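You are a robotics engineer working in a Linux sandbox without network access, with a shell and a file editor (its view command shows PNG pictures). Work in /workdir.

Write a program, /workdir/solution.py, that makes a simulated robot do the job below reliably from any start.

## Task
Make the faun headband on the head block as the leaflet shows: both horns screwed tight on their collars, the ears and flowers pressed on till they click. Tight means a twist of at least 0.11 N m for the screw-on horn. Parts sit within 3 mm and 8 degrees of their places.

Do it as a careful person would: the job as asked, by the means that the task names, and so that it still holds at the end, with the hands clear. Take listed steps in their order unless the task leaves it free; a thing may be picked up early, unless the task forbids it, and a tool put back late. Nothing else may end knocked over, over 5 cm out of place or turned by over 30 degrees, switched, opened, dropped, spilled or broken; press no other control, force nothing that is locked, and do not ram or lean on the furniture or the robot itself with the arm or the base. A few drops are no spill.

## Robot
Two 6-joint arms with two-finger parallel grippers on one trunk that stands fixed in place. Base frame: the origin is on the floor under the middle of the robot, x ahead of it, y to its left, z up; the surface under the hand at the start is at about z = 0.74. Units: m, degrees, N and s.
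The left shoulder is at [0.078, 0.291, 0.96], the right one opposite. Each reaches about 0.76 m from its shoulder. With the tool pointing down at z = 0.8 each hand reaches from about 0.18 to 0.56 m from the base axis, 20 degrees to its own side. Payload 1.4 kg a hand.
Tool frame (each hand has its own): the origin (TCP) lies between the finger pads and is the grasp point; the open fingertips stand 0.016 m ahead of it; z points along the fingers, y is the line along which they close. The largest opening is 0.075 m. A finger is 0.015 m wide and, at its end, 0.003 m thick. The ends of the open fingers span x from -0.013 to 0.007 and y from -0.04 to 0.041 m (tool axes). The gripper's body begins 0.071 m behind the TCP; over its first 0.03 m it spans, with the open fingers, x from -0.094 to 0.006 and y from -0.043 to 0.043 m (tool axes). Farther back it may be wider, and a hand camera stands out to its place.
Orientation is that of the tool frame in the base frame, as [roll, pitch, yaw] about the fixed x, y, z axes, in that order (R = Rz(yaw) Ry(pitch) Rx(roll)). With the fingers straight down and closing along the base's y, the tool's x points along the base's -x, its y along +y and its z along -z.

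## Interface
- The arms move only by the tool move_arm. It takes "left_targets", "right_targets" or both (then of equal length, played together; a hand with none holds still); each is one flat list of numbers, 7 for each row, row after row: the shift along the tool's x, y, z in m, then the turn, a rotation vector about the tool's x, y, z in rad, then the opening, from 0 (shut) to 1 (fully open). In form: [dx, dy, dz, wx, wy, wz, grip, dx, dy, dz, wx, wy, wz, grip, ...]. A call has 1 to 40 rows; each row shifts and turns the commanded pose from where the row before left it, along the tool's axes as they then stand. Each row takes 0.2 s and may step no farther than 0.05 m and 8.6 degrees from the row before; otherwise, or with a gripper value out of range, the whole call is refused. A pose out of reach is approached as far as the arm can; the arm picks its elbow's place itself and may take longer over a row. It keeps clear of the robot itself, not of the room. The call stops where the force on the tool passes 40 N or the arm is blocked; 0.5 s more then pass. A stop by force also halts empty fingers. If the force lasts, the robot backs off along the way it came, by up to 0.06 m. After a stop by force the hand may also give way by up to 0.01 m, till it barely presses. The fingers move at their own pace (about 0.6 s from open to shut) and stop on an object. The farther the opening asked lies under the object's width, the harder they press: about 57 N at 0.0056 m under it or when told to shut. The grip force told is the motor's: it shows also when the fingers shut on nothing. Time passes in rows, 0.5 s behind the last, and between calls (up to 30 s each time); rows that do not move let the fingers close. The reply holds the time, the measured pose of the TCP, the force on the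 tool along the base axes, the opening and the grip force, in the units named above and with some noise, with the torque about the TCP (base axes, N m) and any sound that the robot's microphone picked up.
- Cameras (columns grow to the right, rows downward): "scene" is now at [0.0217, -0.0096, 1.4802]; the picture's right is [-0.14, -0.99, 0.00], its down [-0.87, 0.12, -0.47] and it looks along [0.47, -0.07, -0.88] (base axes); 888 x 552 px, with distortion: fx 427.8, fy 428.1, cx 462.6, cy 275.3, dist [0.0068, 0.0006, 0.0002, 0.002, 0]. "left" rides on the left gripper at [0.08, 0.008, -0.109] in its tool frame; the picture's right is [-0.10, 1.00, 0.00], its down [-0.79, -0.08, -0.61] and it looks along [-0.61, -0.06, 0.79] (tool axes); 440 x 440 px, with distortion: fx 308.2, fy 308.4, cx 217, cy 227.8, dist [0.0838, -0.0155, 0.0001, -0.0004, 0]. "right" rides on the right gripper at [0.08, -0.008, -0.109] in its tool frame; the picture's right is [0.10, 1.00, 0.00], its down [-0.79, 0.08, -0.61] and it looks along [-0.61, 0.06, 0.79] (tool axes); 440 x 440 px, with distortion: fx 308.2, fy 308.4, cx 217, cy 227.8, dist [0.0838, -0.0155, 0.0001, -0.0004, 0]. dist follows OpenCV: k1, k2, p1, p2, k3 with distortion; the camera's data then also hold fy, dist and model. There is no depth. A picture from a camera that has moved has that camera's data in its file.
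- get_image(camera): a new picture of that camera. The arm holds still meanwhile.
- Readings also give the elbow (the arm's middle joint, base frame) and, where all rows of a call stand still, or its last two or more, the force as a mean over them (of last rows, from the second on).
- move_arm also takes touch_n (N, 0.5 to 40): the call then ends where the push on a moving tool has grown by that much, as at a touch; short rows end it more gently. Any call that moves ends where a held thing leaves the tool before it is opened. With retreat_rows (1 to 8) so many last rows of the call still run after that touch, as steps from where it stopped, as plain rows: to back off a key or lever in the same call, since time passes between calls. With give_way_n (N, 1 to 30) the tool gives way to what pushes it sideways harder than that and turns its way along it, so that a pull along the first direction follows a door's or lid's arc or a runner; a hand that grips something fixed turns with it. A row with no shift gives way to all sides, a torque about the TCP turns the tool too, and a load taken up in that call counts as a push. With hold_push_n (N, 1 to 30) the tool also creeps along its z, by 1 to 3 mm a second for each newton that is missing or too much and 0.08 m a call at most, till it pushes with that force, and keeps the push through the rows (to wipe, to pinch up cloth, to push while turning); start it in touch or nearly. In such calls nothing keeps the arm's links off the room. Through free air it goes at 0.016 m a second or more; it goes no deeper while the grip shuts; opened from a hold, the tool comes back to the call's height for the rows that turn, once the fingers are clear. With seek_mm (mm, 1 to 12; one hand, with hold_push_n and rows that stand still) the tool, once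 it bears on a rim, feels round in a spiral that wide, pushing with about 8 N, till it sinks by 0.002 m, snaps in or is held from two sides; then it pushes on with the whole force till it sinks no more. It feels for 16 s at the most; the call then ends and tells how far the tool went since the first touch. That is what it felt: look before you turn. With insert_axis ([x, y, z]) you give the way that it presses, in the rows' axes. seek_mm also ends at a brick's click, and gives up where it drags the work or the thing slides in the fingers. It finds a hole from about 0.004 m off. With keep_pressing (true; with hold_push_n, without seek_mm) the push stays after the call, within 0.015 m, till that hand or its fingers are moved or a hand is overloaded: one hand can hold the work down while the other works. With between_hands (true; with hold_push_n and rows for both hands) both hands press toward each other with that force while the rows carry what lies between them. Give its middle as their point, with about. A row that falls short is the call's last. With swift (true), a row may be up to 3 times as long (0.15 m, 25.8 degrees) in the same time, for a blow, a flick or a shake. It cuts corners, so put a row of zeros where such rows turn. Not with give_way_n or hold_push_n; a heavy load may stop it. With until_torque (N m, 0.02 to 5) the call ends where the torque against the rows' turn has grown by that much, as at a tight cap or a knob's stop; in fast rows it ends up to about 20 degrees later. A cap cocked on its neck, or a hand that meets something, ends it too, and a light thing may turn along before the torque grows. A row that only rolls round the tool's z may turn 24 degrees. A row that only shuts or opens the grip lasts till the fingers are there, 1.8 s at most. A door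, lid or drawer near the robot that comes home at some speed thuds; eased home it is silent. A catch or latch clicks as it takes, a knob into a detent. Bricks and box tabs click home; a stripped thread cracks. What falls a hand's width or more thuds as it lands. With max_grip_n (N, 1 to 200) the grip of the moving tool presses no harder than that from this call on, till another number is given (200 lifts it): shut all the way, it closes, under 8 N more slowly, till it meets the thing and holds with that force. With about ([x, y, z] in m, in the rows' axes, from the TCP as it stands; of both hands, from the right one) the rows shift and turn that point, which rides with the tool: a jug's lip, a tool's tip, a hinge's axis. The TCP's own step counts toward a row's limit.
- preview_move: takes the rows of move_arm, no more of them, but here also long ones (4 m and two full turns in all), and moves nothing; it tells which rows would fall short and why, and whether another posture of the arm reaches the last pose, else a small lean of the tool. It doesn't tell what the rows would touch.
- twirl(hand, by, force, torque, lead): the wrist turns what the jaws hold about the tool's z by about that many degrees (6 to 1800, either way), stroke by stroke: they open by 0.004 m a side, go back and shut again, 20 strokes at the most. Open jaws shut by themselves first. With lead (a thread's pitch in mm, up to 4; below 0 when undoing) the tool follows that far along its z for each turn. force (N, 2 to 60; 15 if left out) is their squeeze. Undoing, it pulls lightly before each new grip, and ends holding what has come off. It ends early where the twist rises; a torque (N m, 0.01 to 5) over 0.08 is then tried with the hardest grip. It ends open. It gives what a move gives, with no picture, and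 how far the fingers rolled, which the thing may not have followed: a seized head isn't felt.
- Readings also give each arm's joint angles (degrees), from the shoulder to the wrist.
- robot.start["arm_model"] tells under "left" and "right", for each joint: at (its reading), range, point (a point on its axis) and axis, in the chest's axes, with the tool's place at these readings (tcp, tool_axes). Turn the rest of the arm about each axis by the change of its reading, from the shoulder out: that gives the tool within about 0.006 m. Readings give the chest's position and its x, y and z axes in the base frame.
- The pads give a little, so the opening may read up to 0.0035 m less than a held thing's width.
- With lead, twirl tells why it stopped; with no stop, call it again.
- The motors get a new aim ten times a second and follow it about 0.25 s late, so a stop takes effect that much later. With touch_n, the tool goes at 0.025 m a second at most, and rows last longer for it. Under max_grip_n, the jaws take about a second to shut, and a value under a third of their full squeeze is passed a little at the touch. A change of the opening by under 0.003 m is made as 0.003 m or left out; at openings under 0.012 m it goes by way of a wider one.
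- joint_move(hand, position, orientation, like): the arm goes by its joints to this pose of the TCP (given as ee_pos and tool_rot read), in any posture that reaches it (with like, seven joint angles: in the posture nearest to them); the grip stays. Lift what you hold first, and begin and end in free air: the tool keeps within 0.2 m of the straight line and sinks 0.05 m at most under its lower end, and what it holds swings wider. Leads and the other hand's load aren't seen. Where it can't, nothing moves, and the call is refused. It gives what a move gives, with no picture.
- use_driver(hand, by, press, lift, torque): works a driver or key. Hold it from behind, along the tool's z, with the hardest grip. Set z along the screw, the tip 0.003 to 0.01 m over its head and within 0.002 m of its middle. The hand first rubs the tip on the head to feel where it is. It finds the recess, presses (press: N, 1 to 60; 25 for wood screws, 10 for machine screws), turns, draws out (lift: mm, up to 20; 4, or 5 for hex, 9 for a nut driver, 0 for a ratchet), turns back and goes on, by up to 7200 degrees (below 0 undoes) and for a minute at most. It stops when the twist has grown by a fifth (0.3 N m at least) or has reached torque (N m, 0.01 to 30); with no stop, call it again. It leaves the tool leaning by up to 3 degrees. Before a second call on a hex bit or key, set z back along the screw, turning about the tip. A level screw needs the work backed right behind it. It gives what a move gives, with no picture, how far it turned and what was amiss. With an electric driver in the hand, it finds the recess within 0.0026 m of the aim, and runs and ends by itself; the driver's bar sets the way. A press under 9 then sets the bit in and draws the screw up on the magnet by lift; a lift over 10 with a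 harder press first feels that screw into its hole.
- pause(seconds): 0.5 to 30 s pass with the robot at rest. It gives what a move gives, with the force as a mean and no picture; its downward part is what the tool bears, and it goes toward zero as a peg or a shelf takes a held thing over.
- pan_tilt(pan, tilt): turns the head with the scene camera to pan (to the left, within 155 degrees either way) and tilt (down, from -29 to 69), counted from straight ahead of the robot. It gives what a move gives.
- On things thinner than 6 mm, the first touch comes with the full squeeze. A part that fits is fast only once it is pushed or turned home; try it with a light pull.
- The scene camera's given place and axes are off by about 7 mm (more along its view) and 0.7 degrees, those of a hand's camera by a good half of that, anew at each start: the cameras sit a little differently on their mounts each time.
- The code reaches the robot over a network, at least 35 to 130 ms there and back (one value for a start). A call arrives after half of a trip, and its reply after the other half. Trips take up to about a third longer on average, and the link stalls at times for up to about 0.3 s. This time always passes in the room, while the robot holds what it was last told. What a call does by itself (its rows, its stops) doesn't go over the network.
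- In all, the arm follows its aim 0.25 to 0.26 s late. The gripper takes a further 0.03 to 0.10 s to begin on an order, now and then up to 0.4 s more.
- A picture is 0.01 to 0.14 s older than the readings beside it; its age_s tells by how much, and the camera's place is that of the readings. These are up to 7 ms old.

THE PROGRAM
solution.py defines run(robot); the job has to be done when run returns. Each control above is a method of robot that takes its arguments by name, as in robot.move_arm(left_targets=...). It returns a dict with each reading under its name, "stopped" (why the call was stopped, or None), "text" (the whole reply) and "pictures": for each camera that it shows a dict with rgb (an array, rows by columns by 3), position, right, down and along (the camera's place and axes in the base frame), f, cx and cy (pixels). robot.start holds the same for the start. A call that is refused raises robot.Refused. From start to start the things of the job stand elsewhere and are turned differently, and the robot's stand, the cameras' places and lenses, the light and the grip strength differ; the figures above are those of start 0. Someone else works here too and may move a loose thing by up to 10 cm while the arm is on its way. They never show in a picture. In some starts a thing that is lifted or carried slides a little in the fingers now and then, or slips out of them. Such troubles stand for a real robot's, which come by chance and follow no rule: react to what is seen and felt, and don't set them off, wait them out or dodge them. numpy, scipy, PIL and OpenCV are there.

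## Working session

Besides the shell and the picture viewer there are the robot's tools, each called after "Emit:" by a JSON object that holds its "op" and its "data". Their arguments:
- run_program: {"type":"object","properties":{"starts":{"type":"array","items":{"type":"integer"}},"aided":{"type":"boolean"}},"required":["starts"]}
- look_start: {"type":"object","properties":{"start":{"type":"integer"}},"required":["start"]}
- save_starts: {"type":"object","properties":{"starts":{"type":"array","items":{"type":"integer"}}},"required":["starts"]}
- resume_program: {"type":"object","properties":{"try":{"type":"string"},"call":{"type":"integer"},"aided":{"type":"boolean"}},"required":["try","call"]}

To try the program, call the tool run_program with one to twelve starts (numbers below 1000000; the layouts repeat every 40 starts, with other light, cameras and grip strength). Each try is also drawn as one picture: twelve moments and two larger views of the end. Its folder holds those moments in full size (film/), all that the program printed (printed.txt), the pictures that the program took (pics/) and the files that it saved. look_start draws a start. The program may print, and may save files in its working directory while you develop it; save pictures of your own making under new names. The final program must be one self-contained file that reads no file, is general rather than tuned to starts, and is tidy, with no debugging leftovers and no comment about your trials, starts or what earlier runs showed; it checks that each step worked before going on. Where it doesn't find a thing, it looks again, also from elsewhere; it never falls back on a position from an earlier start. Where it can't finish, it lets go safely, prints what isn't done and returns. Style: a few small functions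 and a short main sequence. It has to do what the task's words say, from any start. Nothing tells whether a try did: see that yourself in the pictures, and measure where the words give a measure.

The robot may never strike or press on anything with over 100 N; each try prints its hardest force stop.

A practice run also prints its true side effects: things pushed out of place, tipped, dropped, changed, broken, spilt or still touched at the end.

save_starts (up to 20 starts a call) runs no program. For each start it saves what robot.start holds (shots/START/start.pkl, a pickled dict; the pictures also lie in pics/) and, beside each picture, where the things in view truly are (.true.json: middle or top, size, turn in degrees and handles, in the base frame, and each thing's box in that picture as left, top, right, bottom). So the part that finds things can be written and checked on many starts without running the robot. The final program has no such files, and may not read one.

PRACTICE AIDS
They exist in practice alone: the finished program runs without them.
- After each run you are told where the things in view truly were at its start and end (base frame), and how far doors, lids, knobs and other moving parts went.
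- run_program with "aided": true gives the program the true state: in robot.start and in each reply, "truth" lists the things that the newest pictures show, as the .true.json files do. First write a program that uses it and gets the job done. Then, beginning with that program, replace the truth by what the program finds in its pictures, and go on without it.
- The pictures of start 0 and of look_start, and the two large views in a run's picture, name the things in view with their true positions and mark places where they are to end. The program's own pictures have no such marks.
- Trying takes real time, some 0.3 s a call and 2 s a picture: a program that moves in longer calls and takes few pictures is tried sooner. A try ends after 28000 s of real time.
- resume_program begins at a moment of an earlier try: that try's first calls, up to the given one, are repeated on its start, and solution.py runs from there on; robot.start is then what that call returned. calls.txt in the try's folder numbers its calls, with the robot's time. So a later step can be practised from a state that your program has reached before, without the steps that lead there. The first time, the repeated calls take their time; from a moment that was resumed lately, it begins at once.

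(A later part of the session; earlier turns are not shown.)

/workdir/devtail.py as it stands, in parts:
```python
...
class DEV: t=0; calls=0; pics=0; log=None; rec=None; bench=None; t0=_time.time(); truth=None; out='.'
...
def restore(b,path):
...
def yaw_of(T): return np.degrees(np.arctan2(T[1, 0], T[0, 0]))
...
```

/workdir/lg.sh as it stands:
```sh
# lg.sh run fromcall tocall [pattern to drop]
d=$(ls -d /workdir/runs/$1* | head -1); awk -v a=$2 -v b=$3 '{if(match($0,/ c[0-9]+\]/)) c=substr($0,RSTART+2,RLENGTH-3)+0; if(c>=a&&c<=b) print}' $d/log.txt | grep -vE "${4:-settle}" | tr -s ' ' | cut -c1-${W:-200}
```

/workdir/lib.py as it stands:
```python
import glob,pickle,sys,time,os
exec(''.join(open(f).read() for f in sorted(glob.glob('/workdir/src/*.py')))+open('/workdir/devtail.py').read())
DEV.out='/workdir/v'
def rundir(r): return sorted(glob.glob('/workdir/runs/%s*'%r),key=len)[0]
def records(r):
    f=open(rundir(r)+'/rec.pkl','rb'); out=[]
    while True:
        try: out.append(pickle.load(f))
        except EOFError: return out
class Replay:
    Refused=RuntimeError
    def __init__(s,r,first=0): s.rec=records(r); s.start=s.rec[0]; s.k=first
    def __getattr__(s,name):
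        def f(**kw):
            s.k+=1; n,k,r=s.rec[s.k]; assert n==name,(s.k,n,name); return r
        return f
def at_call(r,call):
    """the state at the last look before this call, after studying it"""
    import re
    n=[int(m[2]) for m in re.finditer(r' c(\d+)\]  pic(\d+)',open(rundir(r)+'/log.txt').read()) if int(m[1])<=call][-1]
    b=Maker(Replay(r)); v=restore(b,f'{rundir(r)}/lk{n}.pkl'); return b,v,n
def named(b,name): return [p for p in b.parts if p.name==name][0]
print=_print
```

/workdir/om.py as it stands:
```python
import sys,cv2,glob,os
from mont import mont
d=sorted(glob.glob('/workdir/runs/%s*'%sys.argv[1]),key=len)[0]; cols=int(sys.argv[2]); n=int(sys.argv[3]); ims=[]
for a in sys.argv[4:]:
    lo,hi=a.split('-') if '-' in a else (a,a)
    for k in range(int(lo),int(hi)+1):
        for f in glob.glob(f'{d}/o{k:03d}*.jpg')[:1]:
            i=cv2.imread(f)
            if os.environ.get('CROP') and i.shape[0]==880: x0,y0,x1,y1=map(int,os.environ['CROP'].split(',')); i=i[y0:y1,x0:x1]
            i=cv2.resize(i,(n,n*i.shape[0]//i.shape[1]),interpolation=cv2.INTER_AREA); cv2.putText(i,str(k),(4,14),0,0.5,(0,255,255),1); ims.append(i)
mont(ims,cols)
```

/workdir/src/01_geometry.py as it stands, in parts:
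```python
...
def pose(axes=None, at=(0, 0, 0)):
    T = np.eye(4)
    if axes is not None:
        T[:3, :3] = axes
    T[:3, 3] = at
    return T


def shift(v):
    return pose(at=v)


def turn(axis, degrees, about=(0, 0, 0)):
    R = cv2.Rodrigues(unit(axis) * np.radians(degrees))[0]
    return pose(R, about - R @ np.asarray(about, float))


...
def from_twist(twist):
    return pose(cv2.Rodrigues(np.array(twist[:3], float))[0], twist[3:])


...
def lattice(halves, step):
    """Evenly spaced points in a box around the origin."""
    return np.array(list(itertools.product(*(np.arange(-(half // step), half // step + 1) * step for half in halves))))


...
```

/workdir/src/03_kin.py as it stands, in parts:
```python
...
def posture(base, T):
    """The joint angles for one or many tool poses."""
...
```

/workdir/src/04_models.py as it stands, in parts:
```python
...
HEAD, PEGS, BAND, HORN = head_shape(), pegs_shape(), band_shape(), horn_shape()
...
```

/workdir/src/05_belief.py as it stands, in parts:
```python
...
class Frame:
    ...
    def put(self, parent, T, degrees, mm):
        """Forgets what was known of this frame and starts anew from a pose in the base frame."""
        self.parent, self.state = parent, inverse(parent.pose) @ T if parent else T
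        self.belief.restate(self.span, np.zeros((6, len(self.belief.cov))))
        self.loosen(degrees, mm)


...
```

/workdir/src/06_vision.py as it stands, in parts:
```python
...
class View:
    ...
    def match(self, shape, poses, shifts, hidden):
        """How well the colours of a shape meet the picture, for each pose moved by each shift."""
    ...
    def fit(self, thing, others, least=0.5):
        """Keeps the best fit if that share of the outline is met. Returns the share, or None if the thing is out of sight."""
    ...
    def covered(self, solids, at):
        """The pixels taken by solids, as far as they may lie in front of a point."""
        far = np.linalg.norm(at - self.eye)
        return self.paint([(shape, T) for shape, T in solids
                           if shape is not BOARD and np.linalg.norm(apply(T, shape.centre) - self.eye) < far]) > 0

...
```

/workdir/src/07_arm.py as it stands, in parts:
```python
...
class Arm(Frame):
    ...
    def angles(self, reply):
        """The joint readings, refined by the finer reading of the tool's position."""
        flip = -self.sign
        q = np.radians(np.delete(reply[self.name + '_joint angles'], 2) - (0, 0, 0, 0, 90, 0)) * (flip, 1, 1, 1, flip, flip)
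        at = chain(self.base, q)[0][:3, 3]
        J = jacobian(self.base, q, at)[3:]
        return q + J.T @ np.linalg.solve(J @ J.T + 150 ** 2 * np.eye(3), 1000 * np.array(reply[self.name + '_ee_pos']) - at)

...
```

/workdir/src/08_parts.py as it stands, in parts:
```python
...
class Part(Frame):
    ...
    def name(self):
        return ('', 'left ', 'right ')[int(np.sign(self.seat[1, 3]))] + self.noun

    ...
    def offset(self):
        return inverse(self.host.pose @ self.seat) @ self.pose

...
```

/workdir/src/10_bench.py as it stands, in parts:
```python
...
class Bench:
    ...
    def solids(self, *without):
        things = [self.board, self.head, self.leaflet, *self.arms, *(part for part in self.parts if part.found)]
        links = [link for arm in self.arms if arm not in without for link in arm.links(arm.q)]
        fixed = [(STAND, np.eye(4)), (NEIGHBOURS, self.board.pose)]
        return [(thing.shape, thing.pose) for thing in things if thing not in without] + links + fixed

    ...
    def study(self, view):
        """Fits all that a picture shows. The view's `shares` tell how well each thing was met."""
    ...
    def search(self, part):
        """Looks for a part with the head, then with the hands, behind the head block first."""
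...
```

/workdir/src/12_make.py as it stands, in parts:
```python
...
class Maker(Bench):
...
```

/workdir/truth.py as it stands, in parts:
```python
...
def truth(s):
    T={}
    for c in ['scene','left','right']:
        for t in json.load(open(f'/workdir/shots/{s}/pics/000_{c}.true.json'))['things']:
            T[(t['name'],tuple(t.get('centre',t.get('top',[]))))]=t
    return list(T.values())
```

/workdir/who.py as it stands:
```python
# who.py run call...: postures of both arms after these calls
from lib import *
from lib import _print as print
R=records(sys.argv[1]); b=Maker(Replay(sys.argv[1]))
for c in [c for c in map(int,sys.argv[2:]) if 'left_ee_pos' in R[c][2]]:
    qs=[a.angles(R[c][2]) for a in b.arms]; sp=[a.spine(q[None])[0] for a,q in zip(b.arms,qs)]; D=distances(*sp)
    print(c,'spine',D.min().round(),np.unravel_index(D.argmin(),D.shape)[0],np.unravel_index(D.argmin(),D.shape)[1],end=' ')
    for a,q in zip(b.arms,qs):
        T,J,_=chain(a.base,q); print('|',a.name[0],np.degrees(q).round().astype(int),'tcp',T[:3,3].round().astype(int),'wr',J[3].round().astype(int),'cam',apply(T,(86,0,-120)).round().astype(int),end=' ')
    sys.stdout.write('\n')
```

```bash
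cd /workdir && cat > q2.py <<'E'
from lib import *
for run,cks in (('024_start2',(166,604,1850)),('024_start7',(168,736))):
    b=Maker(Replay(run))
    for c in cks:
        restore(b,f'{rundir(run)}/ck{c}.pkl')
        for a in b.arms:
            lag=np.degrees(np.linalg.solve(a.lag_weight,a.lag_sum[...,None])[...,0])
            print(run[-1],c,a.name[0],*lag.T)
E
python q2.py
cat > q3.py <<'E'
from lib import *
run,side,lo,hi=sys.argv[1],sys.argv[2],int(sys.argv[3]),int(sys.argv[4])
R=records(run); b=Maker(Replay(run)); a=b.arms[side=='right']; aim=a.aim; prev=None
for k,(n,kw,r) in enumerate(R[1:hi+1],1):
    if n=='get_image' or isinstance(r,str): continue
    aims=[]
    if n=='joint_move' and kw['hand']==side: aim=pose(Rotation.from_euler('xyz',kw['orientation'],degrees=True).as_matrix(),1000*np.array(kw['position']))
    for row in np.reshape(kw.get(side+'_targets',[]),(-1,7)):
        aim=aim@from_twist([*row[3:6],*row[:3]*1000]); aims.append(aim)
    q=a.angles(r)
    if k>=lo and aims: print(k,len(aims),'push',np.degrees(posture(a.base,aims[-2 if len(aims)>1 else 0])-prev).round(1),'rest',np.degrees(posture(a.base,aims[-1])-prev).round(1),'moved',np.degrees(q-prev).round(1))
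    prev=q
E
python q3.py 024_start2 left 3055 3080 | tr -s ' '
```

```text
2 166 l [0.48 0.21 0.37 0.75 0.92 0.71] [0.   0.81 0.68 0.31 0.38 0.08] [ 0.   -0.2  -0.14 -0.11 -0.31  0.08] [ 0.05  0.05 -0.15  0.19 -0.05  0.07]
2 166 r [0.49 0.32 0.26 0.66 0.85 0.98] [0.   0.76 0.54 0.4  0.46 0.07] [ 0.   -0.12 -0.03 -0.16 -0.19 -0.31] [ 0.03  0.08 -0.04 -0.04  0.02  0.12]
2 604 l [0.45 0.38 0.45 1.19 1.38 1.  ] [ 0.    0.7   0.7  -0.34 -0.52 -0.42] [ 0.   -0.44 -0.23 -0.12  0.38  0.29] [ 0.08  0.4  -0.26  0.31  0.38 -0.09]
2 604 r [0.51 0.26 0.35 0.94 0.87 1.31] [ 0.    0.77  0.52  0.39  0.36 -0.29] [ 0.   -0.05  0.02 -0.19 -0.27 -0.27] [ 0.    0.07 -0.19  0.16 -0.01 -0.13]
2 1850 l [0.29 0.71 0.59 0.8  1.28 1.  ] [ 0.    0.36  0.13  0.13 -0.47  0.  ] [ 0.   -0.36 -0.09  0.37  0.48  1.  ] [ 0.2   0.92 -1.01  0.67  0.21 -0.01]
2 1850 r [0.48 0.45 0.27 0.89 0.85 1.14] [ 0.    0.61  0.68  0.45  0.33 -0.28] [ 0.   -0.31  0.2   0.04 -0.31  0.33] [-0.03  0.43 -0.3   0.02  0.04 -0.26]
7 168 l [0.49 0.38 0.33 0.84 0.84 0.89] [ 0.    0.66  0.67  0.33  0.3  -0.14] [ 0.   -0.13 -0.12 -0.4  -0.29 -0.08] [-0.03  0.02 -0.18  0.17 -0.05 -0.05]
7 168 r [0.38 0.26 0.33 0.71 0.66 0.83] [0.   0.77 0.64 0.5  0.51 0.14] [ 0.   -0.17 -0.14  0.18 -0.16 -0.2 ] [-0.03  0.16 -0.21  0.    0.03  0.03]
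7 736 l [0.48 0.35 0.07 0.39 1.16 0.86] [ 0.    0.71  0.79  1.3  -0.34 -0.01] [ 0.   -0.13 -0.23  0.45  0.1   0.01] [-0.   -0.04  0.06 -0.1   0.08 -0.01]
7 736 r [0.55 0.22 0.33 0.53 0.6  1.11] [ 0.    0.89  0.81  1.1   0.51 -0.04] [ 0.   -0.13 -0.72  0.58 -0.32  0.31] [-0.16  0.06  0.17 -0.05 -0.06 -0.29]
3055 11 push [ -0.9 -2.8 8.7 -12.7 -3.9 3.6] rest [ -0.8 -1.8 8.1 -11.9 -2.8 2.5] moved [ -1.8 -2.1 9.5 -12.3 -4.4 1.7]
3058 4 push [ 0.3 1.8 -1.3 -0.7 -1.4 1.6] rest [ 0.3 0.7 -1.3 0.2 -0.3 0.5] moved [-0.5 0. -0. -0.4 -1.4 -0.1]
3059 4 push [ 1.4 0.6 -1.3 -0.3 3.2 1.9] rest [ 1.2 0.6 -1.3 0.7 2. 0.5] moved [ 0.1 -0.1 0. -0.1 1. 0. ]
3060 4 push [ 1.6 0.6 -1.3 -0.5 2.7 2.1] rest [ 1.2 0.6 -1.3 0.7 1.3 0.6] moved [ 0.1 0. 0.3 -0.7 0.6 0.1]
3061 4 push [ 1.6 -0.5 -1.3 1.1 0.4 2.3] rest [ 1.1 0.5 -1.3 1.1 0.4 0.5] moved [-0. 0. 0.1 0. -0. 0. ]
3062 4 push [ 2.1 -0.9 -1.3 1.1 2.5 0.3] rest [ 1.4 0.3 -1.3 1.1 1.1 0.3] moved [ 0.4 -0.4 0.2 -0. 0.5 -0.6]
3063 4 push [ 0.3 2.2 -1.3 -0.4 -2.1 3.1] rest [ 0.3 0.9 -1.3 0.7 -1.2 1.1] moved [-0.6 0.2 -0. -0.4 -2.2 0.4]
3064 4 push [ 2.3 0.6 -1.3 1.1 3.6 3.2] rest [ 1.3 0.6 -1.3 1.1 2.1 1.1] moved [ 0.4 -0. 0.2 -0. 1.3 0.7]
3065 4 push [ 2.4 -0.8 -1.3 1.1 3.3 0.3] rest [ 1.3 0.4 -1.3 1.1 1.6 0.3] moved [ 0.4 -0.2 0. -0. 0.9 -0.5]
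3066 4 push [ 0.3 2.2 -1.3 -0.2 -1.6 2.8] rest [ 0.3 0.9 -1.3 0.9 -0.8 0.7] moved [-0.8 0.2 0. 0. -1.8 0.1]
3067 4 push [ 2.9 -0.7 -1.3 1.1 4. 0.3] rest [ 1.5 0.5 -1.3 1.1 2.3 0.3] moved [ 0.4 -0.4 -0. -0. 1.6 -0.7]
3070 4 push [ 0.3 2.2 -1.3 -0. -2.5 2.1] rest [ 0.3 1.2 -1.3 0.8 -1.4 1. ] moved [-0.8 0.3 0. -0. -2.7 -0. ]
3071 4 push [ 1.9 0.6 -1.3 1.1 4.2 2.1] rest [ 1.7 0.6 -1.3 1.1 3. 0.8] moved [ 0.3 -0. -0. 0. 1.9 0. ]
3072 4 push [ 1.9 0.6 -1.3 1.1 2.8 2.4] rest [ 1.6 0.6 -1.3 1.1 1.4 0.9] moved [ 0.3 0. -0. -0. 0.7 0.2]
3073 4 push [ 1.7 0.6 -1.3 1.1 0.4 2.4] rest [ 1.1 0.6 -1.3 1.1 0.4 0.7] moved [-0. -0. 0. 0. -0.1 -0. ]
3074 4 push [ 1.9 0.6 -1.3 1.1 0.4 2.5] rest [ 1.1 0.6 -1.3 1.1 0.4 0.6] moved [ 0.1 -0. -0. 0. -0.3 -0.1]
3075 4 push [ 2.2 0.6 -1.3 1.1 2.8 3. ] rest [ 1.2 0.6 -1.3 1.1 1.3 0.9] moved [0.4 0. 0. 0. 0.8 0.4]
3076 4 push [ 0.3 2. -1.3 -0.2 -1.9 2.8] rest [ 0.3 0.9 -1.3 0.9 -1. 0.6] moved [-0.6 -0. 0. -0.2 -2.1 0.1]
3077 4 push [ 2.5 0.6 -1.3 1.1 3.9 3.3] rest [ 1.3 0.6 -1.3 1.1 2.4 0.9] moved [ 0.4 -0. -0. 0. 1.6 0.4]
3078 4 push [ 0.3 2.2 -1.3 1.1 -1.9 -1.4] rest [ 0.3 0.9 -1.3 1.1 -1.2 -0.3] moved [-0.6 0.4 -0. 0.1 -1.9 -1.8]
3079 4 push [ 2.7 -0.7 -1.3 1.1 3.6 4.2] rest [ 1.3 0.4 -1.3 1.1 2. 1.7] moved [ 0.5 -0.1 -0. 0. 1.2 1.3]
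```

```bash
cd /workdir && python q3.py 024_start7 left 803 818 | tr -s ' '; python q3.py 024_start7 right 1038 1052 | tr -s ' '; grep TEXT runs/024_start7/log.txt | grep -v "snap\|torque grew" | cut -c1-330;  W=150 sh lg.sh 024_start7 800 840 "pic" | head -8; W=150 sh lg.sh 024_start7 1035 1075 "pic" | head -8
```

```text
804 4 push [-0. 1.7 -0.2 -0. 1.3 -1.3] rest [-0. 0.2 -0.2 -0. 0.4 -0.5] moved [ 0.2 1.3 0.1 -0.4 0.6 -0.9]
805 4 push [-0.9 -3.1 -0.2 0.7 -2.1 -0.8] rest [-0.5 -1.6 -0.2 0.2 -1.2 -0.2] moved [-0.1 -0.4 -0. -0. -0.4 -0.5]
806 4 push [-0. -2.5 -0.2 1. 1.3 1.2] rest [-0. -0.7 -0.2 0.3 0.3 0.5] moved [ 0.1 0. -0.1 0.1 0.1 0.2]
807 4 push [-1.1 -3.1 -0.2 1. -2. -0. ] rest [-0.5 -1.2 -0.2 0.2 -1. -0. ] moved [-0.1 -0.5 0.3 -0.6 -0.2 -0.3]
808 4 push [-0. -0.3 -0.2 1.4 1.6 1.2] rest [-0. -0.3 -0.2 0.4 0.4 0.4] moved [ 0.2 -0. 0.6 -0.5 0.6 0.1]
809 4 push [-1.2 -3.3 -0.2 1.4 -2.4 -0.7] rest [-0.5 -1.2 -0.2 0.3 -1.3 -0.2] moved [-0.3 -0.5 0.4 -0.6 -0.5 -0.4]
810 4 push [-0. -2.9 -0.2 1.8 1.1 -0. ] rest [-0. -0.7 -0.2 0.4 -0.2 -0. ] moved [ 0.1 -0.4 0.3 -0.2 0.2 -0.1]
811 4 push [-0. -0.3 -0.2 1.8 1.3 -0. ] rest [-0. -0.3 -0.2 0.2 -0. -0. ] moved [ 0. 0. 0.1 -0.1 0.3 -0. ]
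812 4 push [-0. -0.3 -0.2 2. 1.1 -0. ] rest [-0. -0.3 -0.2 0.2 -0.2 -0. ] moved [ 0. 0. 0. -0. 0.1 0. ]
813 4 push [-0. -2.7 -0.2 2.2 -0.4 -0. ] rest [-0. -0.5 -0.2 0.3 -0.4 -0. ] moved [ 0. -0.2 0.5 -0.4 0. -0. ]
816 4 push [-0. -2.3 -0.2 -0. -2.1 -1.2] rest [-0. -0.8 -0.2 -0. -1.2 -0.5] moved [ 0. -0.1 0.7 -1.2 -0.5 -1. ]
817 4 push [-0. -0.3 -2. 2.1 -0.4 1.2] rest [-0. -0.3 -1.3 1.6 -0.4 0.5] moved [-0. 0.1 -0.4 0.4 0. 0.1]
818 4 push [-0. -2.6 -0.2 1. -1.6 -0. ] rest [-0. -0.9 -0.2 0.3 -0.6 -0. ] moved [ 0. -0. 0.2 -0.3 -0. 0. ]
1039 4 push [-0.1 3. -2.8 0. -1.2 -2.3] rest [-0.1 1.2 -1.7 0. -0.4 -1.3] moved [ 0. 0.1 -0.1 -0.4 -0.4 -1.4]
1040 4 push [-0.1 2.8 -2.4 0. 1. 1.1] rest [-0.1 0.8 -1.1 0. 0.1 0. ] moved [ 0. 0.5 -0. -0. 0.3 0.2]
1041 4 push [-0.1 -0.1 -0.5 -1.3 -0.2 -0.3] rest [-0.1 -0.1 -0.5 -0.4 -0.2 -0.3] moved [-0. -0.3 0.8 -1.4 0. -0. ]
1042 4 push [-0.1 -0.1 -0.5 1.2 -0.2 1.1] rest [-0.1 -0.1 -0.5 0.4 -0.2 0. ] moved [ 0. 0.1 -0. 0.6 -0. 0.4]
1043 4 push [-0.1 -0.1 -0.5 -0.8 -0.2 -0.3] rest [-0.1 -0.1 -0.5 -0.2 -0.2 -0.3] moved [-0. -0. 0.3 -0.6 -0. -0. ]
1044 4 push [-0.1 -2. -0.5 0. -1.2 -1.7] rest [-0.1 -0.2 -0.5 0. -0.4 -0.8] moved [ 0. -1.4 0.8 -0.3 -0.6 -0.8]
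1045 4 push [-0.1 2.8 -0.5 -0.7 1.2 1.4] rest [-0.1 0.7 -0.5 -0.2 0.3 0.4] moved [ 0. 0.7 -0.1 -0.3 0.4 0.8]
1046 4 push [-0.1 -0.1 0.9 0.1 1.1 1. ] rest [-0.1 -0.1 -0.2 0.1 0.1 -0. ] moved [-0. -0.1 1.1 -0. 0.1 0.6]
1047 4 push [-0.1 -0.1 -2.6 0. 1. -1.3] rest [-0.1 -0.1 -1.1 0. -0.1 -0.4] moved [ 0. -0.1 -0.8 -0.1 0.5 -0.6]
1048 4 push [-0.1 2.2 -0.5 0.1 -1.2 -0.3] rest [-0.1 0.1 -0.5 0.1 -0.5 -0.3] moved [ 0. -0.2 0.9 -0.3 -0.4 -0. ]
1051 4 push [-0.1 -0.1 -1.9 0.1 -0.2 -1.6] rest [-0.1 -0.1 -0.9 0.1 -0.2 -0.5] moved [-0. 0. -0.1 0. -0.1 -0.8]
1052 4 push [-0.1 -0.1 -2.1 0.1 -0.2 1.3] rest [-0.1 -0.1 -0.8 0.1 -0.2 0.2] moved [-0.1 -0. 0.1 -0.2 -0. 0.7]
[ 866.2 c360]   TEXT move_arm None ["left hand out of reach, approached as far as the arm can: row 1 (row 1: the arm can't take that pose from this posture; short by 0.0 m and 3.0 degrees)"]
[ 888.1 c368]   TEXT move_arm stopped in row 10 (left hand): the held thing left the tool; the commanded pose is now the measured one ['stopped in row 10 (left hand): the held thing left the tool; the commanded pose is now the measured one']
[1215.0 c482]   TEXT move_arm stopped in row 7 (right hand): the held thing left the tool; the commanded pose is now the measured one ['stopped in row 7 (right hand): the held thing left the tool; the commanded pose is now the measured one']
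[2034.7 c803] off [-1.1 -0. 0.1 0.1 2.3 13.5]
[2050.7 c813] settle left False 10 [ 0.08 -0.34 1.61] [ 1. 0.7 -1.1]
[2050.7 c815] off [-0.8 1.4 0.3 -0.5 -1.3 11.9]
[2066.8 c825] settle left False 10 [-0.72 -0.26 1.2 ] [ 0.9 0.9 -1.3]
[2066.8 c827] off [-0.3 0.8 1.6 0.4 0.1 12.4]
[2082.7 c837] settle left False 10 [ 0.18 -0.03 3.79] [ 1.2 0.5 -1.7]
[2084.9 c840] off [-0.6 1.1 -0.1 -0.3 0.5 2.5]
[2084.9 c840] LOWER left ear None [-0.6 1.1 -0.1 -0.3 0.5 2.5] band [ 0.2 -0.3 0.3 -0.1 -0.3 -0.3] head [-5.4 3.1 4.9]
[2537.2 c1038] off [-0.4 0.7 -1.4 -1.9 -1.8 15.3]
[2553.3 c1048] settle right False 10 [1.99 0.74 1.25] [0.3 1. 0.5]
[2553.3 c1050] off [-1.4 0.4 -1.5 -1.3 -1.1 8.6]
[2569.2 c1060] settle right False 10 [1.38 0.69 2.01] [0.2 1.6 0.5]
[2569.2 c1062] off [-0.8 0.2 -1.3 0.2 -0.3 8.3]
[2585.8 c1072] settle right False 10 [ 0.73 -0.07 0.19] [-0.2 1.6 0.5]
[2588.1 c1075] off [-3.4 -1.4 -0.4 -0.2 -0. 7.3]
```

```bash
cd /workdir && cat src/03_kin.py | sed -n 1,64p; python who.py 024_start7 803 1038 1230 1300 1440; python who.py 024_start2 2545 2637 2735 3010 4630
```

```text
# ---------------------------------------------------------------- kinematics

SHOULDER_OUT, UPPER_ARM, FOREARM, FOREARM_BEND, WRIST = 20.0, 264.0, 252.24, np.radians(13.76), 74.1
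TOOL, WRIST_MOTOR, MAST = np.array([44.0, 0, 166.2]), 70, 70
LIMITS = np.radians([(-120, 120), (-60, 118), (27, 170), (-88, 88), (-88, 88), (-118, 118)])


def spin(axis, radians):
    """Rotation matrices about base axis 0, 1 or 2."""
    i, j = (axis + 1) % 3, (axis + 2) % 3
    R = np.zeros(np.shape(radians) + (3, 3))
    R[..., axis, axis] = 1
    R[..., i, i] = R[..., j, j] = np.cos(radians)
    R[..., j, i], R[..., i, j] = np.sin(radians), -np.sin(radians)
    return R


def chain(base, q):
    """The tool's pose and a point and the axis of each joint, for one or many postures."""
    q = np.moveaxis(np.asarray(q, float), -1, 0)
    swing = spin(2, q[0])
    pitched = swing @ spin(1, q[1] + q[2] + q[3])
    R = pitched @ spin(0, q[4]) @ spin(2, q[5])
    shoulder = base + SHOULDER_OUT * swing[..., 0]
    elbow = shoulder + UPPER_ARM * (swing @ spin(1, q[1]))[..., 2]
    wrist = elbow + FOREARM * (swing @ spin(1, q[1] + q[2] - FOREARM_BEND))[..., 2]
    hub = wrist + WRIST * pitched[..., 2]
    T = np.zeros(R.shape[:-2] + (4, 4))
    T[..., :3, :3], T[..., :3, 3], T[..., 3, 3] = R, hub + R @ TOOL, 1
    points = np.stack([base + 0 * hub, shoulder, elbow, wrist, hub - WRIST_MOTOR * pitched[..., 0], hub], -2)
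    axes = np.stack([swing[..., 2], *[swing[..., 1]] * 3, pitched[..., 0], R[..., 2]], -2)
    return T, points, axes


def posture(base, T):
    """The joint angles for one or many tool poses."""
    R = T[..., :3, :3]
    x, y, z = np.moveaxis(T[..., :3, 3] - R @ TOOL - base, -1, 0)
    swing = np.arctan2(y, x)
    M = spin(2, -swing) @ R
    pitch = np.arctan2(M[..., 0, 2], M[..., 2, 2]) % (2 * np.pi)
    out, up = np.hypot(x, y) - SHOULDER_OUT - WRIST * np.sin(pitch), z - WRIST * np.cos(pitch)
    bend = np.arccos(np.clip((out ** 2 + up ** 2 - UPPER_ARM ** 2 - FOREARM ** 2) / (2 * UPPER_ARM * FOREARM), -1, 1))
    lift = np.arctan2(out, up) - np.arctan2(FOREARM * np.sin(bend), UPPER_ARM + FOREARM * np.cos(bend))
    elbow = bend + FOREARM_BEND
    return np.stack([swing, lift, elbow, pitch - lift - elbow, -np.arcsin(np.clip(M[..., 1, 2], -1, 1)),
                     np.arctan2(M[..., 1, 0], M[..., 1, 1])], -1)


def jacobian(base, q, at):
    """Turn and shift of the point `at`, in base axes, for each joint's radian."""
    _, points, axes = chain(base, q)
    return np.vstack([axes.T, np.cross(axes, at - points).T])


def load(base, q):
    """The share of a typical full load that the arm's weight puts on each joint."""
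    T, points, axes = chain(base, q)
    ends = np.concatenate([points[..., [2, 3, 5, 5], :], apply(T, (-30, 0, -80))[..., None, :]], -2)
    masses = np.array([1.25, 0.75, 0.3, 0.3, 0.7]) * (np.arange(5) >= np.arange(6)[:, None] - 1)
    lever = masses @ ends - masses.sum(1)[:, None] * points
    return (np.cross(Z, lever) * axes).sum(-1) / (1, 700, 600, 100, 40, 10)
1300 spine 207.0 15 15 | l [-27  13 106  27  -1 -10] tcp [433 106 928] wr [ 348  155 1151] cam [303 152 980] | r [ 27  16 114   3 -37  11] tcp [398  -4 931] wr [ 343 -153 1100] cam [ 306 -119  942] 
1440 spine 232.0 15 15 | l [-23  13 108  16 -10 -16] tcp [482 137 934] wr [ 354  172 1139] cam [337 151 962] | r [ 33   5 125  -5 -21  25] tcp [379  -3 949] wr [ 288 -154 1110] cam [260 -91 958] 
3010 spine 184.0 13 13 | l [-28  11 116   7  23  21] tcp [423  47 927] wr [ 325  157 1118] cam [347 173 937] | r [ 38   3 115  20  -3  -3] tcp [373 -42 951] wr [ 279 -126 1160] cam [ 268 -140  984] 
4630 spine 197.0 15 15 | l [-32 -15 132  18   0  -2] tcp [345 117 961] wr [ 226  195 1160] cam [220 193 983] | r [ 38  33  81  29 -26 -29] tcp [436  63 928] wr [ 383  -46 1137] cam [403 -78 954] 
```

```bash
cd /workdir && python who.py 024_start7 804 1041 1232; python who.py 024_start2 2630 2730; grep -E " c(1037|1038|1049|1050|1074|1075)\]  pic" runs/024_start7/log.txt | cut -c1-200; W=170 sh lg.sh 024_start7 1210 1243 "xx" | sed 's/fix \[[^]]*\]//; s/head:[0-9.]* //; s/board:[0-9.]* //; s/[LR]collar:[0-9.]* //g'
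```

```text
804 spine 212.0 6 13 | l [14 51 72 60 66  6] tcp [499 257 900] wr [ 510  414 1043] cam [389 346 943] | r [61 32 80 30 24 63] tcp [351 160 949] wr [ 257   57 1151] cam [208 147 986] 
1041 spine 253.0 15 15 | l [  1   9 106  52  46  33] tcp [382 201 962] wr [ 369  304 1172] cam [299 318 994] | r [ 34  55  43  72 -13  91] tcp [449  63 910] wr [ 462  -24 1134] cam [ 399   99 1044] 
1232 spine 208.0 13 13 | l [-20  13 105  35 -11 -29] tcp [438 172 924] wr [ 364  188 1157] cam [307 151 988] | r [ 30  35  64  57 -36 -47] tcp [448   5 980] wr [ 425  -90 1200] cam [ 440 -139 1011] 
2630 spine 216.0 15 13 | l [ -3 -11 119  42  39  83] tcp [388 213 998] wr [ 282  289 1201] cam [ 366  356 1027] | r [47 29 92 26 35 39] tcp [443   1 907] wr [ 326  -17 1116] cam [297  11 927] 
2730 spine 214.0 15 15 | l [ -6  -4 121  31  37  44] tcp [386 187 958] wr [ 303  273 1166] cam [316 316 976] | r [ 46  27 107 -15   0   4] tcp [440  96 917] wr [ 309  -43 1070] cam [333  -5 899] 
[2537.2 c1037]  pic268 left fix [ 0.   0.  -0.  -0.   0.  -0.1] head:0.92 board:0.90 headband:0.89 Lcollar:0.98 Rcollar:0.88 Lhorn:0.76 Rhorn:0.92 Lear:0.87 Rear:0.82 Lpink rose:0.83 Rpink rose:0.94
[2537.2 c1038]  pic269 right fix [-0.1  0.   0.  -0.1  0.3 -0.7] head:0.99 board:0.97 headband:0.86 Lcollar:0.64 Rcollar:0.55 Lhorn:0.95 Rhorn:0.80 Lear:0.68 Rear:0.74 Rpink rose:0.82 Rdaisy:0.69
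[2553.3 c1049]  pic270 left fix [ 0.  0. -0.  0.  0. -0.] head:0.92 board:0.94 headband:0.89 Lcollar:0.92 Rcollar:0.97 Lhorn:0.74 Rhorn:0.92 Lear:0.87 Rear:0.75 Lpink rose:0.78 Rpink rose:0.86
[2553.3 c1050]  pic271 right fix [-0.1 -0.   0.1 -0.3  0.4 -0.2] head:0.99 board:0.98 headband:0.87 Lcollar:0.77 Rcollar:0.55 Lhorn:1.00 Rhorn:0.80 Lear:0.80 Rear:0.79 Rpink rose:0.79 Rdaisy:0.74
[2588.1 c1074]  pic274 left fix [ 0.  0. -0. -0. -0. -0.] head:0.93 board:0.93 headband:0.86 Lcollar:0.91 Rcollar:0.98 Lhorn:0.95 Rhorn:0.92 Lear:0.89 Rear:0.83 Lpink rose:0.77 Rpink rose:0.91
[2588.1 c1075]  pic275 right fix [-0.  -0.   0.1 -0.3  0.1 -0.2] head:0.95 board:0.98 headband:0.89 Lcollar:0.80 Rcollar:0.74 Lhorn:1.00 Rhorn:0.70 Lear:0.94 Rear:0.78 Lpink rose:0.68 Rpink rose:0.78 
[2831.4 c1210] pic319 left  headband:0.86 Lhorn:0.75 Rhorn:0.81 Lear:0.91 Lpink rose:0.89 Rpink rose:0.80 L
[2831.4 c1211] pic320 right  headband:0.93 Lhorn:0.99 Rhorn:0.89 Rear:0.95 Lpink rose:0.83 Rpink rose:0.90 L
[2831.4 c1211] off [-0.6 -0.1 29.9 1.6 0.7 9. ]
[2840.4 c1216] settle left True 5 [-0.01 0.09 -0.15] [ 0.7 0.3 -0.1]
[2840.4 c1217] pic321 left  headband:0.67 Lhorn:0.78 Rhorn:0.62 Lear:0.90 Lpink rose:0.54 Rpink rose:0.8
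[2840.4 c1218] pic322 right  headband:0.93 Lhorn:0.99 Rhorn:0.86 Rear:0.97 Lpink rose:0.90 Rpink rose:0.89 Lda
[2840.4 c1218] off [ 0.9 0.7 29.7 2.3 -0.6 11.8]
[2857.4 c1228] settle left False 10 [-0.12 0.49 -0.5 ] [ 1.2 -1.6 0.1]
[2857.4 c1229] pic323 left  headband:0.84 Lhorn:0.89 Rhorn:0.81 Lear:0.92 Lpink rose:0.89 Rpink rose:0.98 L
[2857.4 c1230] pic324 right  headband:0.94 Lhorn:0.99 Rhorn:0.84 Rear:0.97 Lpink rose:0.81 Rpink rose:0.93 Lda
[2857.4 c1230] off [ 2.7 1.2 30.1 -0.3 -0.4 10.1]
[2873.7 c1240] settle left False 10 [ 0.14 0.59 -0.74] [ 1. -1.6 0.5]
[2875.9 c1242] pic325 left  headband:0.87 Lhorn:0.81 Rhorn:0.79 Lear:0.94 Lpink rose:0.97 Rpink rose:0.91 L
[2875.9 c1243] pic326 right  headband:0.94 Lhorn:0.97 Rhorn:0.88 Rear:0.89 Lpink rose:0.83 Rpink rose:0.89 Lda
[2875.9 c1243] off [ 4.4 1.9 30.4 -0.7 0.2 2.1]
[2875.9 c1243] LOWER left daisy None [ 4.4 1.9 30.4 -0.7 0.2 2.1] band [ 0.2 0.1 0. 0.6 -0.3 -0.2] head [-5. 2.7 5.6]
```

```bash
cd /workdir && cat > q4.py <<'E'
from lib import *
run,lo,hi=sys.argv[1],int(sys.argv[2]),int(sys.argv[3])
R=records(run); out=[]
for k,(n,kw,r) in enumerate(R[1:hi+1],1):
    if k<lo or n!='move_arm': continue
    side='left' if 'left_targets' in kw else 'right'; rows=len(kw[side+'_targets'])//7
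    if rows>3 and ('until_torque' in kw or 'max_grip_n' in kw):
        out.append(f"{'T' if 'until_torque' in kw else ''}{k}{'!' if r['stopped'] else ''}:{r[side+'_wrist_torque'][2]}/{r[side+'_finger_force']:.0f}/{r[side+'_width']*1000:.0f}")
print(side,' '.join(out))
E
python q4.py 024_start7 225 444; python q4.py 024_start7 523 736; python q4.py 024_start2 219 415; python q4.py 024_start2 460 604; python who.py 024_start7 350 359 360 367 368;  python who.py 024_start2 403 404 591
```

```text
left 235:-0.02/11/32 241:-0.02/12/32 248:0.07/11/32 254:0.06/13/32 260:0.0/13/32 266:0.04/14/32 272:0.02/13/32 280:0.03/13/32 288:0.04/12/31 294:0.04/9/32 302:0.0/12/32 309:0.07/12/31 317:0.04/11/30 325:0.03/14/30 333:0.06/10/30 341:-0.02/10/30 T349:0.04/18/30 350:0.09/12/30 T358:-0.08/18/30 359:0.12/8/30 T367:0.09/18/31 368!:0.05/45/0 T377:0.12/18/31 378:0.14/6/30 T386:0.11/18/31 387:0.21/12/32 T394:0.1/18/31 395:0.16/7/30 T403:0.08/18/31 404:0.09/8/30 T412:0.07/18/31 413:0.16/9/30 T421:0.21/21/31 422:0.05/9/31 T430:0.09/18/31 431:0.23/9/30 T437:0.15/20/31 438:0.07/8/31
right 531:0.01/12/32 537:0.02/12/32 543:0.07/13/32 549:0.0/10/32 556:-0.02/11/32 564:-0.05/12/32 571:0.01/12/32 579:0.02/11/32 587:-0.02/15/32 595:0.07/13/32 603:-0.02/13/32 611:-0.03/10/32 619:-0.04/12/32 627:-0.04/12/32 635:0.02/10/32 643:0.03/13/32 651:0.01/6/30 T659:0.23/19/31 660:0.05/7/29 T668:0.25/19/31 669:0.07/7/29 T677:0.24/19/32 678:0.02/7/30 T686!:0.15/18/31 T693:0.36/19/31 694:0.04/9/28 T702!:0.03/19/31 T711:0.36/19/31 712:0.05/6/29 T720!:0.15/20/30 T729!:0.22/21/31
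left 228:0.04/14/32 235:0.05/10/32 241:0.09/13/32 249:0.07/11/32 255:0.04/11/32 261:0.06/12/32 267:0.09/11/32 275:0.03/13/32 281:0.08/9/32 289:0.05/13/32 297:0.04/12/32 305:0.02/13/32 311:0.08/11/32 319:0.02/14/32 326:0.09/13/32 T331:-0.03/21/32 332:0.04/11/32 T337:0.01/20/30 338:0.04/10/30 T344:-0.01/20/31 345:0.23/10/31 T351:0.22/20/31 352:0.23/11/30 T358:0.36/23/31 359:0.3/12/30 T366:0.59/22/31 367:0.09/11/30 T372:0.19/20/31 373:0.14/11/32 T381:0.22/23/31 382:0.16/8/31 T390:0.15/20/31 391:0.19/11/32 T399:0.12/18/31 400:0.17/9/31 T408:0.17/18/31 409:0.23/9/31
right 468:0.09/11/32 474:-0.02/13/32 479:0.04/11/32 484:0.0/10/32 491:-0.02/10/32 499:0.02/9/32 506:0.04/13/32 512:-0.02/9/32 518:-0.03/14/32 524:0.1/12/32 529:-0.01/11/32 535:0.01/13/32 541:-0.02/11/32 549:-0.09/12/32 554:-0.01/7/31 T562:-0.07/20/31 563:0.01/12/32 T568:0.13/19/31 569:0.0/9/29 T576:0.11/19/31 577:-0.04/10/29 T585:0.06/19/31 586:0.0/7/29 T591!:0.27/20/30 T597!:0.26/23/31
350 spine 600.0 0 0 | l [ 5 34 92 45 81 78] tcp [485 177 941] wr [ 460  333 1084] cam [467 307 875] | r [-56   0  90  78   3   5] tcp [ 211 -526 1042] wr [ 209 -516 1287] cam [ 159 -429 1141] 
359 spine 600.0 0 0 | l [ 4 34 93 44 82 76] tcp [480 169 942] wr [ 459  326 1081] cam [462 298 873] | r [-56   0  90  78   3   5] tcp [ 211 -526 1042] wr [ 209 -516 1287] cam [ 159 -429 1141] 
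360 spine 600.0 0 0 | l [ 4 34 93 45 82 77] tcp [479 168 942] wr [ 459  326 1081] cam [461 297 873] | r [-56   0  90  78   3   5] tcp [ 211 -526 1042] wr [ 209 -516 1287] cam [ 159 -429 1141] 
367 spine 489.0 14 2 | l [-36  20 118  -5 -65 -39] tcp [482 160 926] wr [ 317  110 1066] cam [366  83 879] | r [-56   0  90  78   3   5] tcp [ 211 -526 1042] wr [ 209 -516 1287] cam [ 159 -429 1141] 
368 spine 574.0 12 2 | l [-20   7 145 -44 -11  -5] tcp [474 175 919] wr [ 264  223 1034] cam [334 194 874] | r [-55   0  90  78   3   5] tcp [ 211 -526 1042] wr [ 209 -516 1287] cam [ 159 -429 1141] 
404 spine 437.0 14 2 | l [-44  38  84  54 -76 -88] tcp [473 111 929] wr [ 364    7 1086] cam [378  12 875] | r [-57  -1  90  79   0   1] tcp [ 205 -526 1042] wr [ 201 -520 1286] cam [ 148 -433 1141] 
591 spine 569.0 5 6 | l [55 -1 91 75  3  0] tcp [ 228  523 1043] wr [ 209  511 1286] cam [ 156  433 1136] | r [ 21  43  82  12 -74 -40] tcp [481  26 930] wr [ 465 -143 1060] cam [ 495 -109  870] 
```

```bash
cd /workdir && cat > q5.py <<'E'
from lib import *
import re
def strokes(run):
    out=[];n=None
    for l in open(rundir(run)+'/log.txt'):
        m=re.search(r'\]  pic(\d+)',l)
        if m: n=int(m[1])
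        m=re.search(r'STROKE (\w+ horn)',l)
        if m: out.append((n,m[1]))
    return out
if __name__=='__main__':
  for run in ('024_start2','024_start7'):
    b=Maker(Replay(run)); last=None
    for n,name in strokes(run):
        v=restore(b,f'{rundir(run)}/lk{n}.pkl'); h=named(b,name)
        if name!=last: print('\n',run,name,n); last=name
        ts=[t for t in DEV.truth if 'horn' in t['name'] and np.linalg.norm(1000*np.array(t['middle'])-h.centre)<40]
        print((round((ts[0]['turn_deg']+90-yaw_of(b.band.pose)+180)%360-180),round(1000*ts[0]['middle'][2]-949,1)) if ts else None,end=' ')
E
python - <<'E'
from lib import *
b=Maker(Replay('024_start7')); restore(b,rundir('024_start7')+'/lk110.pkl'); print(DEV.truth[:2])
E
```

```text
[{'name': 'vine headband', 'centre': [0.464, 0.131, 0.855], 'size': [0.19, 0.065, 0.132], 'yaw': -95.0, 'tilt': 0, 'foot_top_z': [0.789, 0.921]}, {'name': 'moss collar', 'centre': [0.481, 0.088, 0.907], 'size': [0.038, 0.038, 0.01], 'yaw': 145.0, 'tilt': 0, 'foot_top_z': [0.902, 0.912]}]
```

```bash
cd /workdir && sed -i "s/'middle'/'centre'/g; s/'turn_deg'/'yaw'/" q5.py && python q5.py | tr -d ' ' | sed 's/)(/ /g'
```

```text
024_start2lefthorn92
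(174,6.0 49,5.0 -69,5.0 177,5.0 52,4.0 -69,4.0 177,4.0 52,3.0 -69,3.0 177,3.0 52,3.0 -68,2.0 179,2.0 53,1.0 -68,1.0 177,1.0 55,0.0 -3,0.0 -3,0.0 -3,0.0 -3,0.0 -3,0.0 -3,0.0 -3,0.0 -3,0.0 -3,0.0)
024_start2righthorn139
(136,6.0 5,5.0 -128,5.0 98,4.0 -36,4.0 -164,4.0 66,3.0 -56,3.0 178,3.0 46,2.0 -86,2.0 148,2.0 18,1.0 -108,1.0 118,1.0 1,0.0 -3,0.0 -3,0.0 -3,0.0 -4,0.0 -4,0.0)
024_start7lefthorn90
(177,6.0 57,6.0 -65,5.0 -178,5.0 59,4.0 -62,4.0 -178,4.0 61,3.0 -64,3.0 -175,3.0 61,2.0 -63,2.0 -177,2.0 60,1.0 -61,1.0 -173,1.0 62,0.0 -1,0.0 -7,0.0 -4,0.0 -1,0.0 -1,0.0 -1,0.0 -2,0.0 -2,0.0 -2,0.0 -2,0.0)
024_start7righthorn149
(148,6.0 20,5.0 -110,5.0 123,5.0 -6,4.0 -136,4.0 96,3.0 -32,3.0 -162,3.0 69,2.0 -58,2.0 172,2.0 42,1.0 -89,1.0 144,1.0 14,0.0 -1,0.0 -1,0.0 -1,0.0 -1,0.0 -2,0.0 -2,0.0 -1,0.0 -2,0.0 -1,0.0 -2,0.0)
```

```bash
cd /workdir && cat > q6.py <<'E'
from q5 import *
def bearing(b,v,h):
    seat=b.band.pose@h.seat
    yaws=np.arange(-180,180,10); poses=[seat@shift(3*Z)@turn(Z,y) for y in yaws]; shifts=lattice((1,1,4),1)
    sc=v.match(HORN,poses,shifts,v.covered(b.solids(h),h.centre))
    k,j=np.unravel_index(sc.argmax(),sc.shape); h.shape=HORN
    h.put(b.band,shift(shifts[j])@poses[k],(0.5,0.5,10),(0.7,0.7,1.5))
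    sh=v.fit(h,b.solids(h))
    return yaws[k],sh,yaw_of(h.offset),h.offset[2,3]
for run in ('024_start2','024_start7'):
    b=Maker(Replay(run)); last=None
    for n,name in strokes(run):
        v=restore(b,f'{rundir(run)}/lk{n}.pkl'); h=named(b,name); b.study(v)
        if name!=last: print('\n',run,name,n); last=name
        t=[t for t in DEV.truth if 'horn' in t['name'] and np.linalg.norm(1000*np.array(t['centre'])-h.centre)<40][0]
        ty=(t['yaw']+90-yaw_of(b.band.pose)+180)%360-180; y0,sh,y,z=bearing(b,v,h)
        print(f'{ty:.0f}:{(y0-ty+180)%360-180:.0f},{(y-ty+180)%360-180:.0f},{sh*100:.0f},{z:.0f}',end=' ')
E
python q6.py; CROP=200,180,680,660 python om.py 024_start7 6 300 104-109 162-167
```

```text
 024_start2 left horn 92
173:-133,-134,65,6 49:1,6,87,6 -69:89,89,63,5 177:-137,-141,62,5 52:8,6,85,5 -69:89,87,55,5 177:-137,-141,64,3 52:8,6,81,4 -69:89,89,62,6 177:-137,-140,63,3 52:8,6,82,4 -68:88,88,39,7 179:-139,-143,60,2 53:7,6,91,3 -68:48,37,53,6 177:-147,-144,62,-1 55:5,4,84,1 -3:13,4,91,0 -3:3,3,86,1 -3:3,3,88,1 -3:13,4,86,0 -3:3,3,87,1 -3:3,3,87,1 -3:3,2,90,1 -3:3,2,84,-1 -3:13,4,87,1 
 024_start2 right horn 139
136:-6,1,85,5 5:55,39,70,8 -128:-122,-115,67,7 98:12,3,72,5 -36:136,130,61,8 -164:-26,-9,76,5 66:4,2,78,4 -56:136,132,62,9 178:-18,-10,81,4 46:14,4,80,4 -86:-174,179,60,6 148:-8,-1,84,2 18:42,23,76,6 -108:-142,-140,66,6 118:2,3,83,1 1:39,29,65,5 -3:43,31,59,5 -3:53,43,67,6 -3:43,35,54,6 -4:54,40,65,6 -5:55,40,55,5 
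 024_start7 left horn 90
176:-136,-130,71,5 57:3,6,91,6 -65:95,93,64,5 -178:-132,-131,61,7 59:1,4,78,4 -62:82,82,40,7 -178:-132,-129,68,7 61:-1,3,84,4 -64:94,85,55,8 -175:-135,-135,61,6 61:-1,4,91,3 -63:53,38,58,6 -177:-133,-138,60,1 60:-0,3,81,1 -61:81,81,40,7 -173:-147,-145,75,-1 62:8,3,89,1 -1:11,1,86,0 -4:4,5,90,0 -1:11,2,90,2 -1:11,2,92,2 -1:1,1,85,-0 -1:11,2,85,1 -2:12,2,88,1 -2:12,3,90,1 -2:12,3,92,2 -1:1,2,87,-0 
 024_start7 right horn 149
149:-9,-1,79,5 19:21,11,78,6 -110:-120,-122,56,8 123:-3,2,78,5 -6:106,106,49,6 -136:-84,-80,67,6 96:4,-3,77,3 -32:142,142,48,7 -162:-28,-13,74,5 69:11,2,75,2 -58:148,140,70,8 172:-12,-6,80,1 42:18,9,74,1 -89:-151,-160,64,5 144:-4,0,78,1 14:86,81,54,1 -1:101,101,48,3 -1:101,101,49,4 -1:81,81,48,6 -1:101,93,57,4 -2:62,49,58,5 -1:31,11,74,4 -2:52,30,56,6 -1:61,44,53,6 -2:52,37,53,6 -2:62,62,50,7 
```

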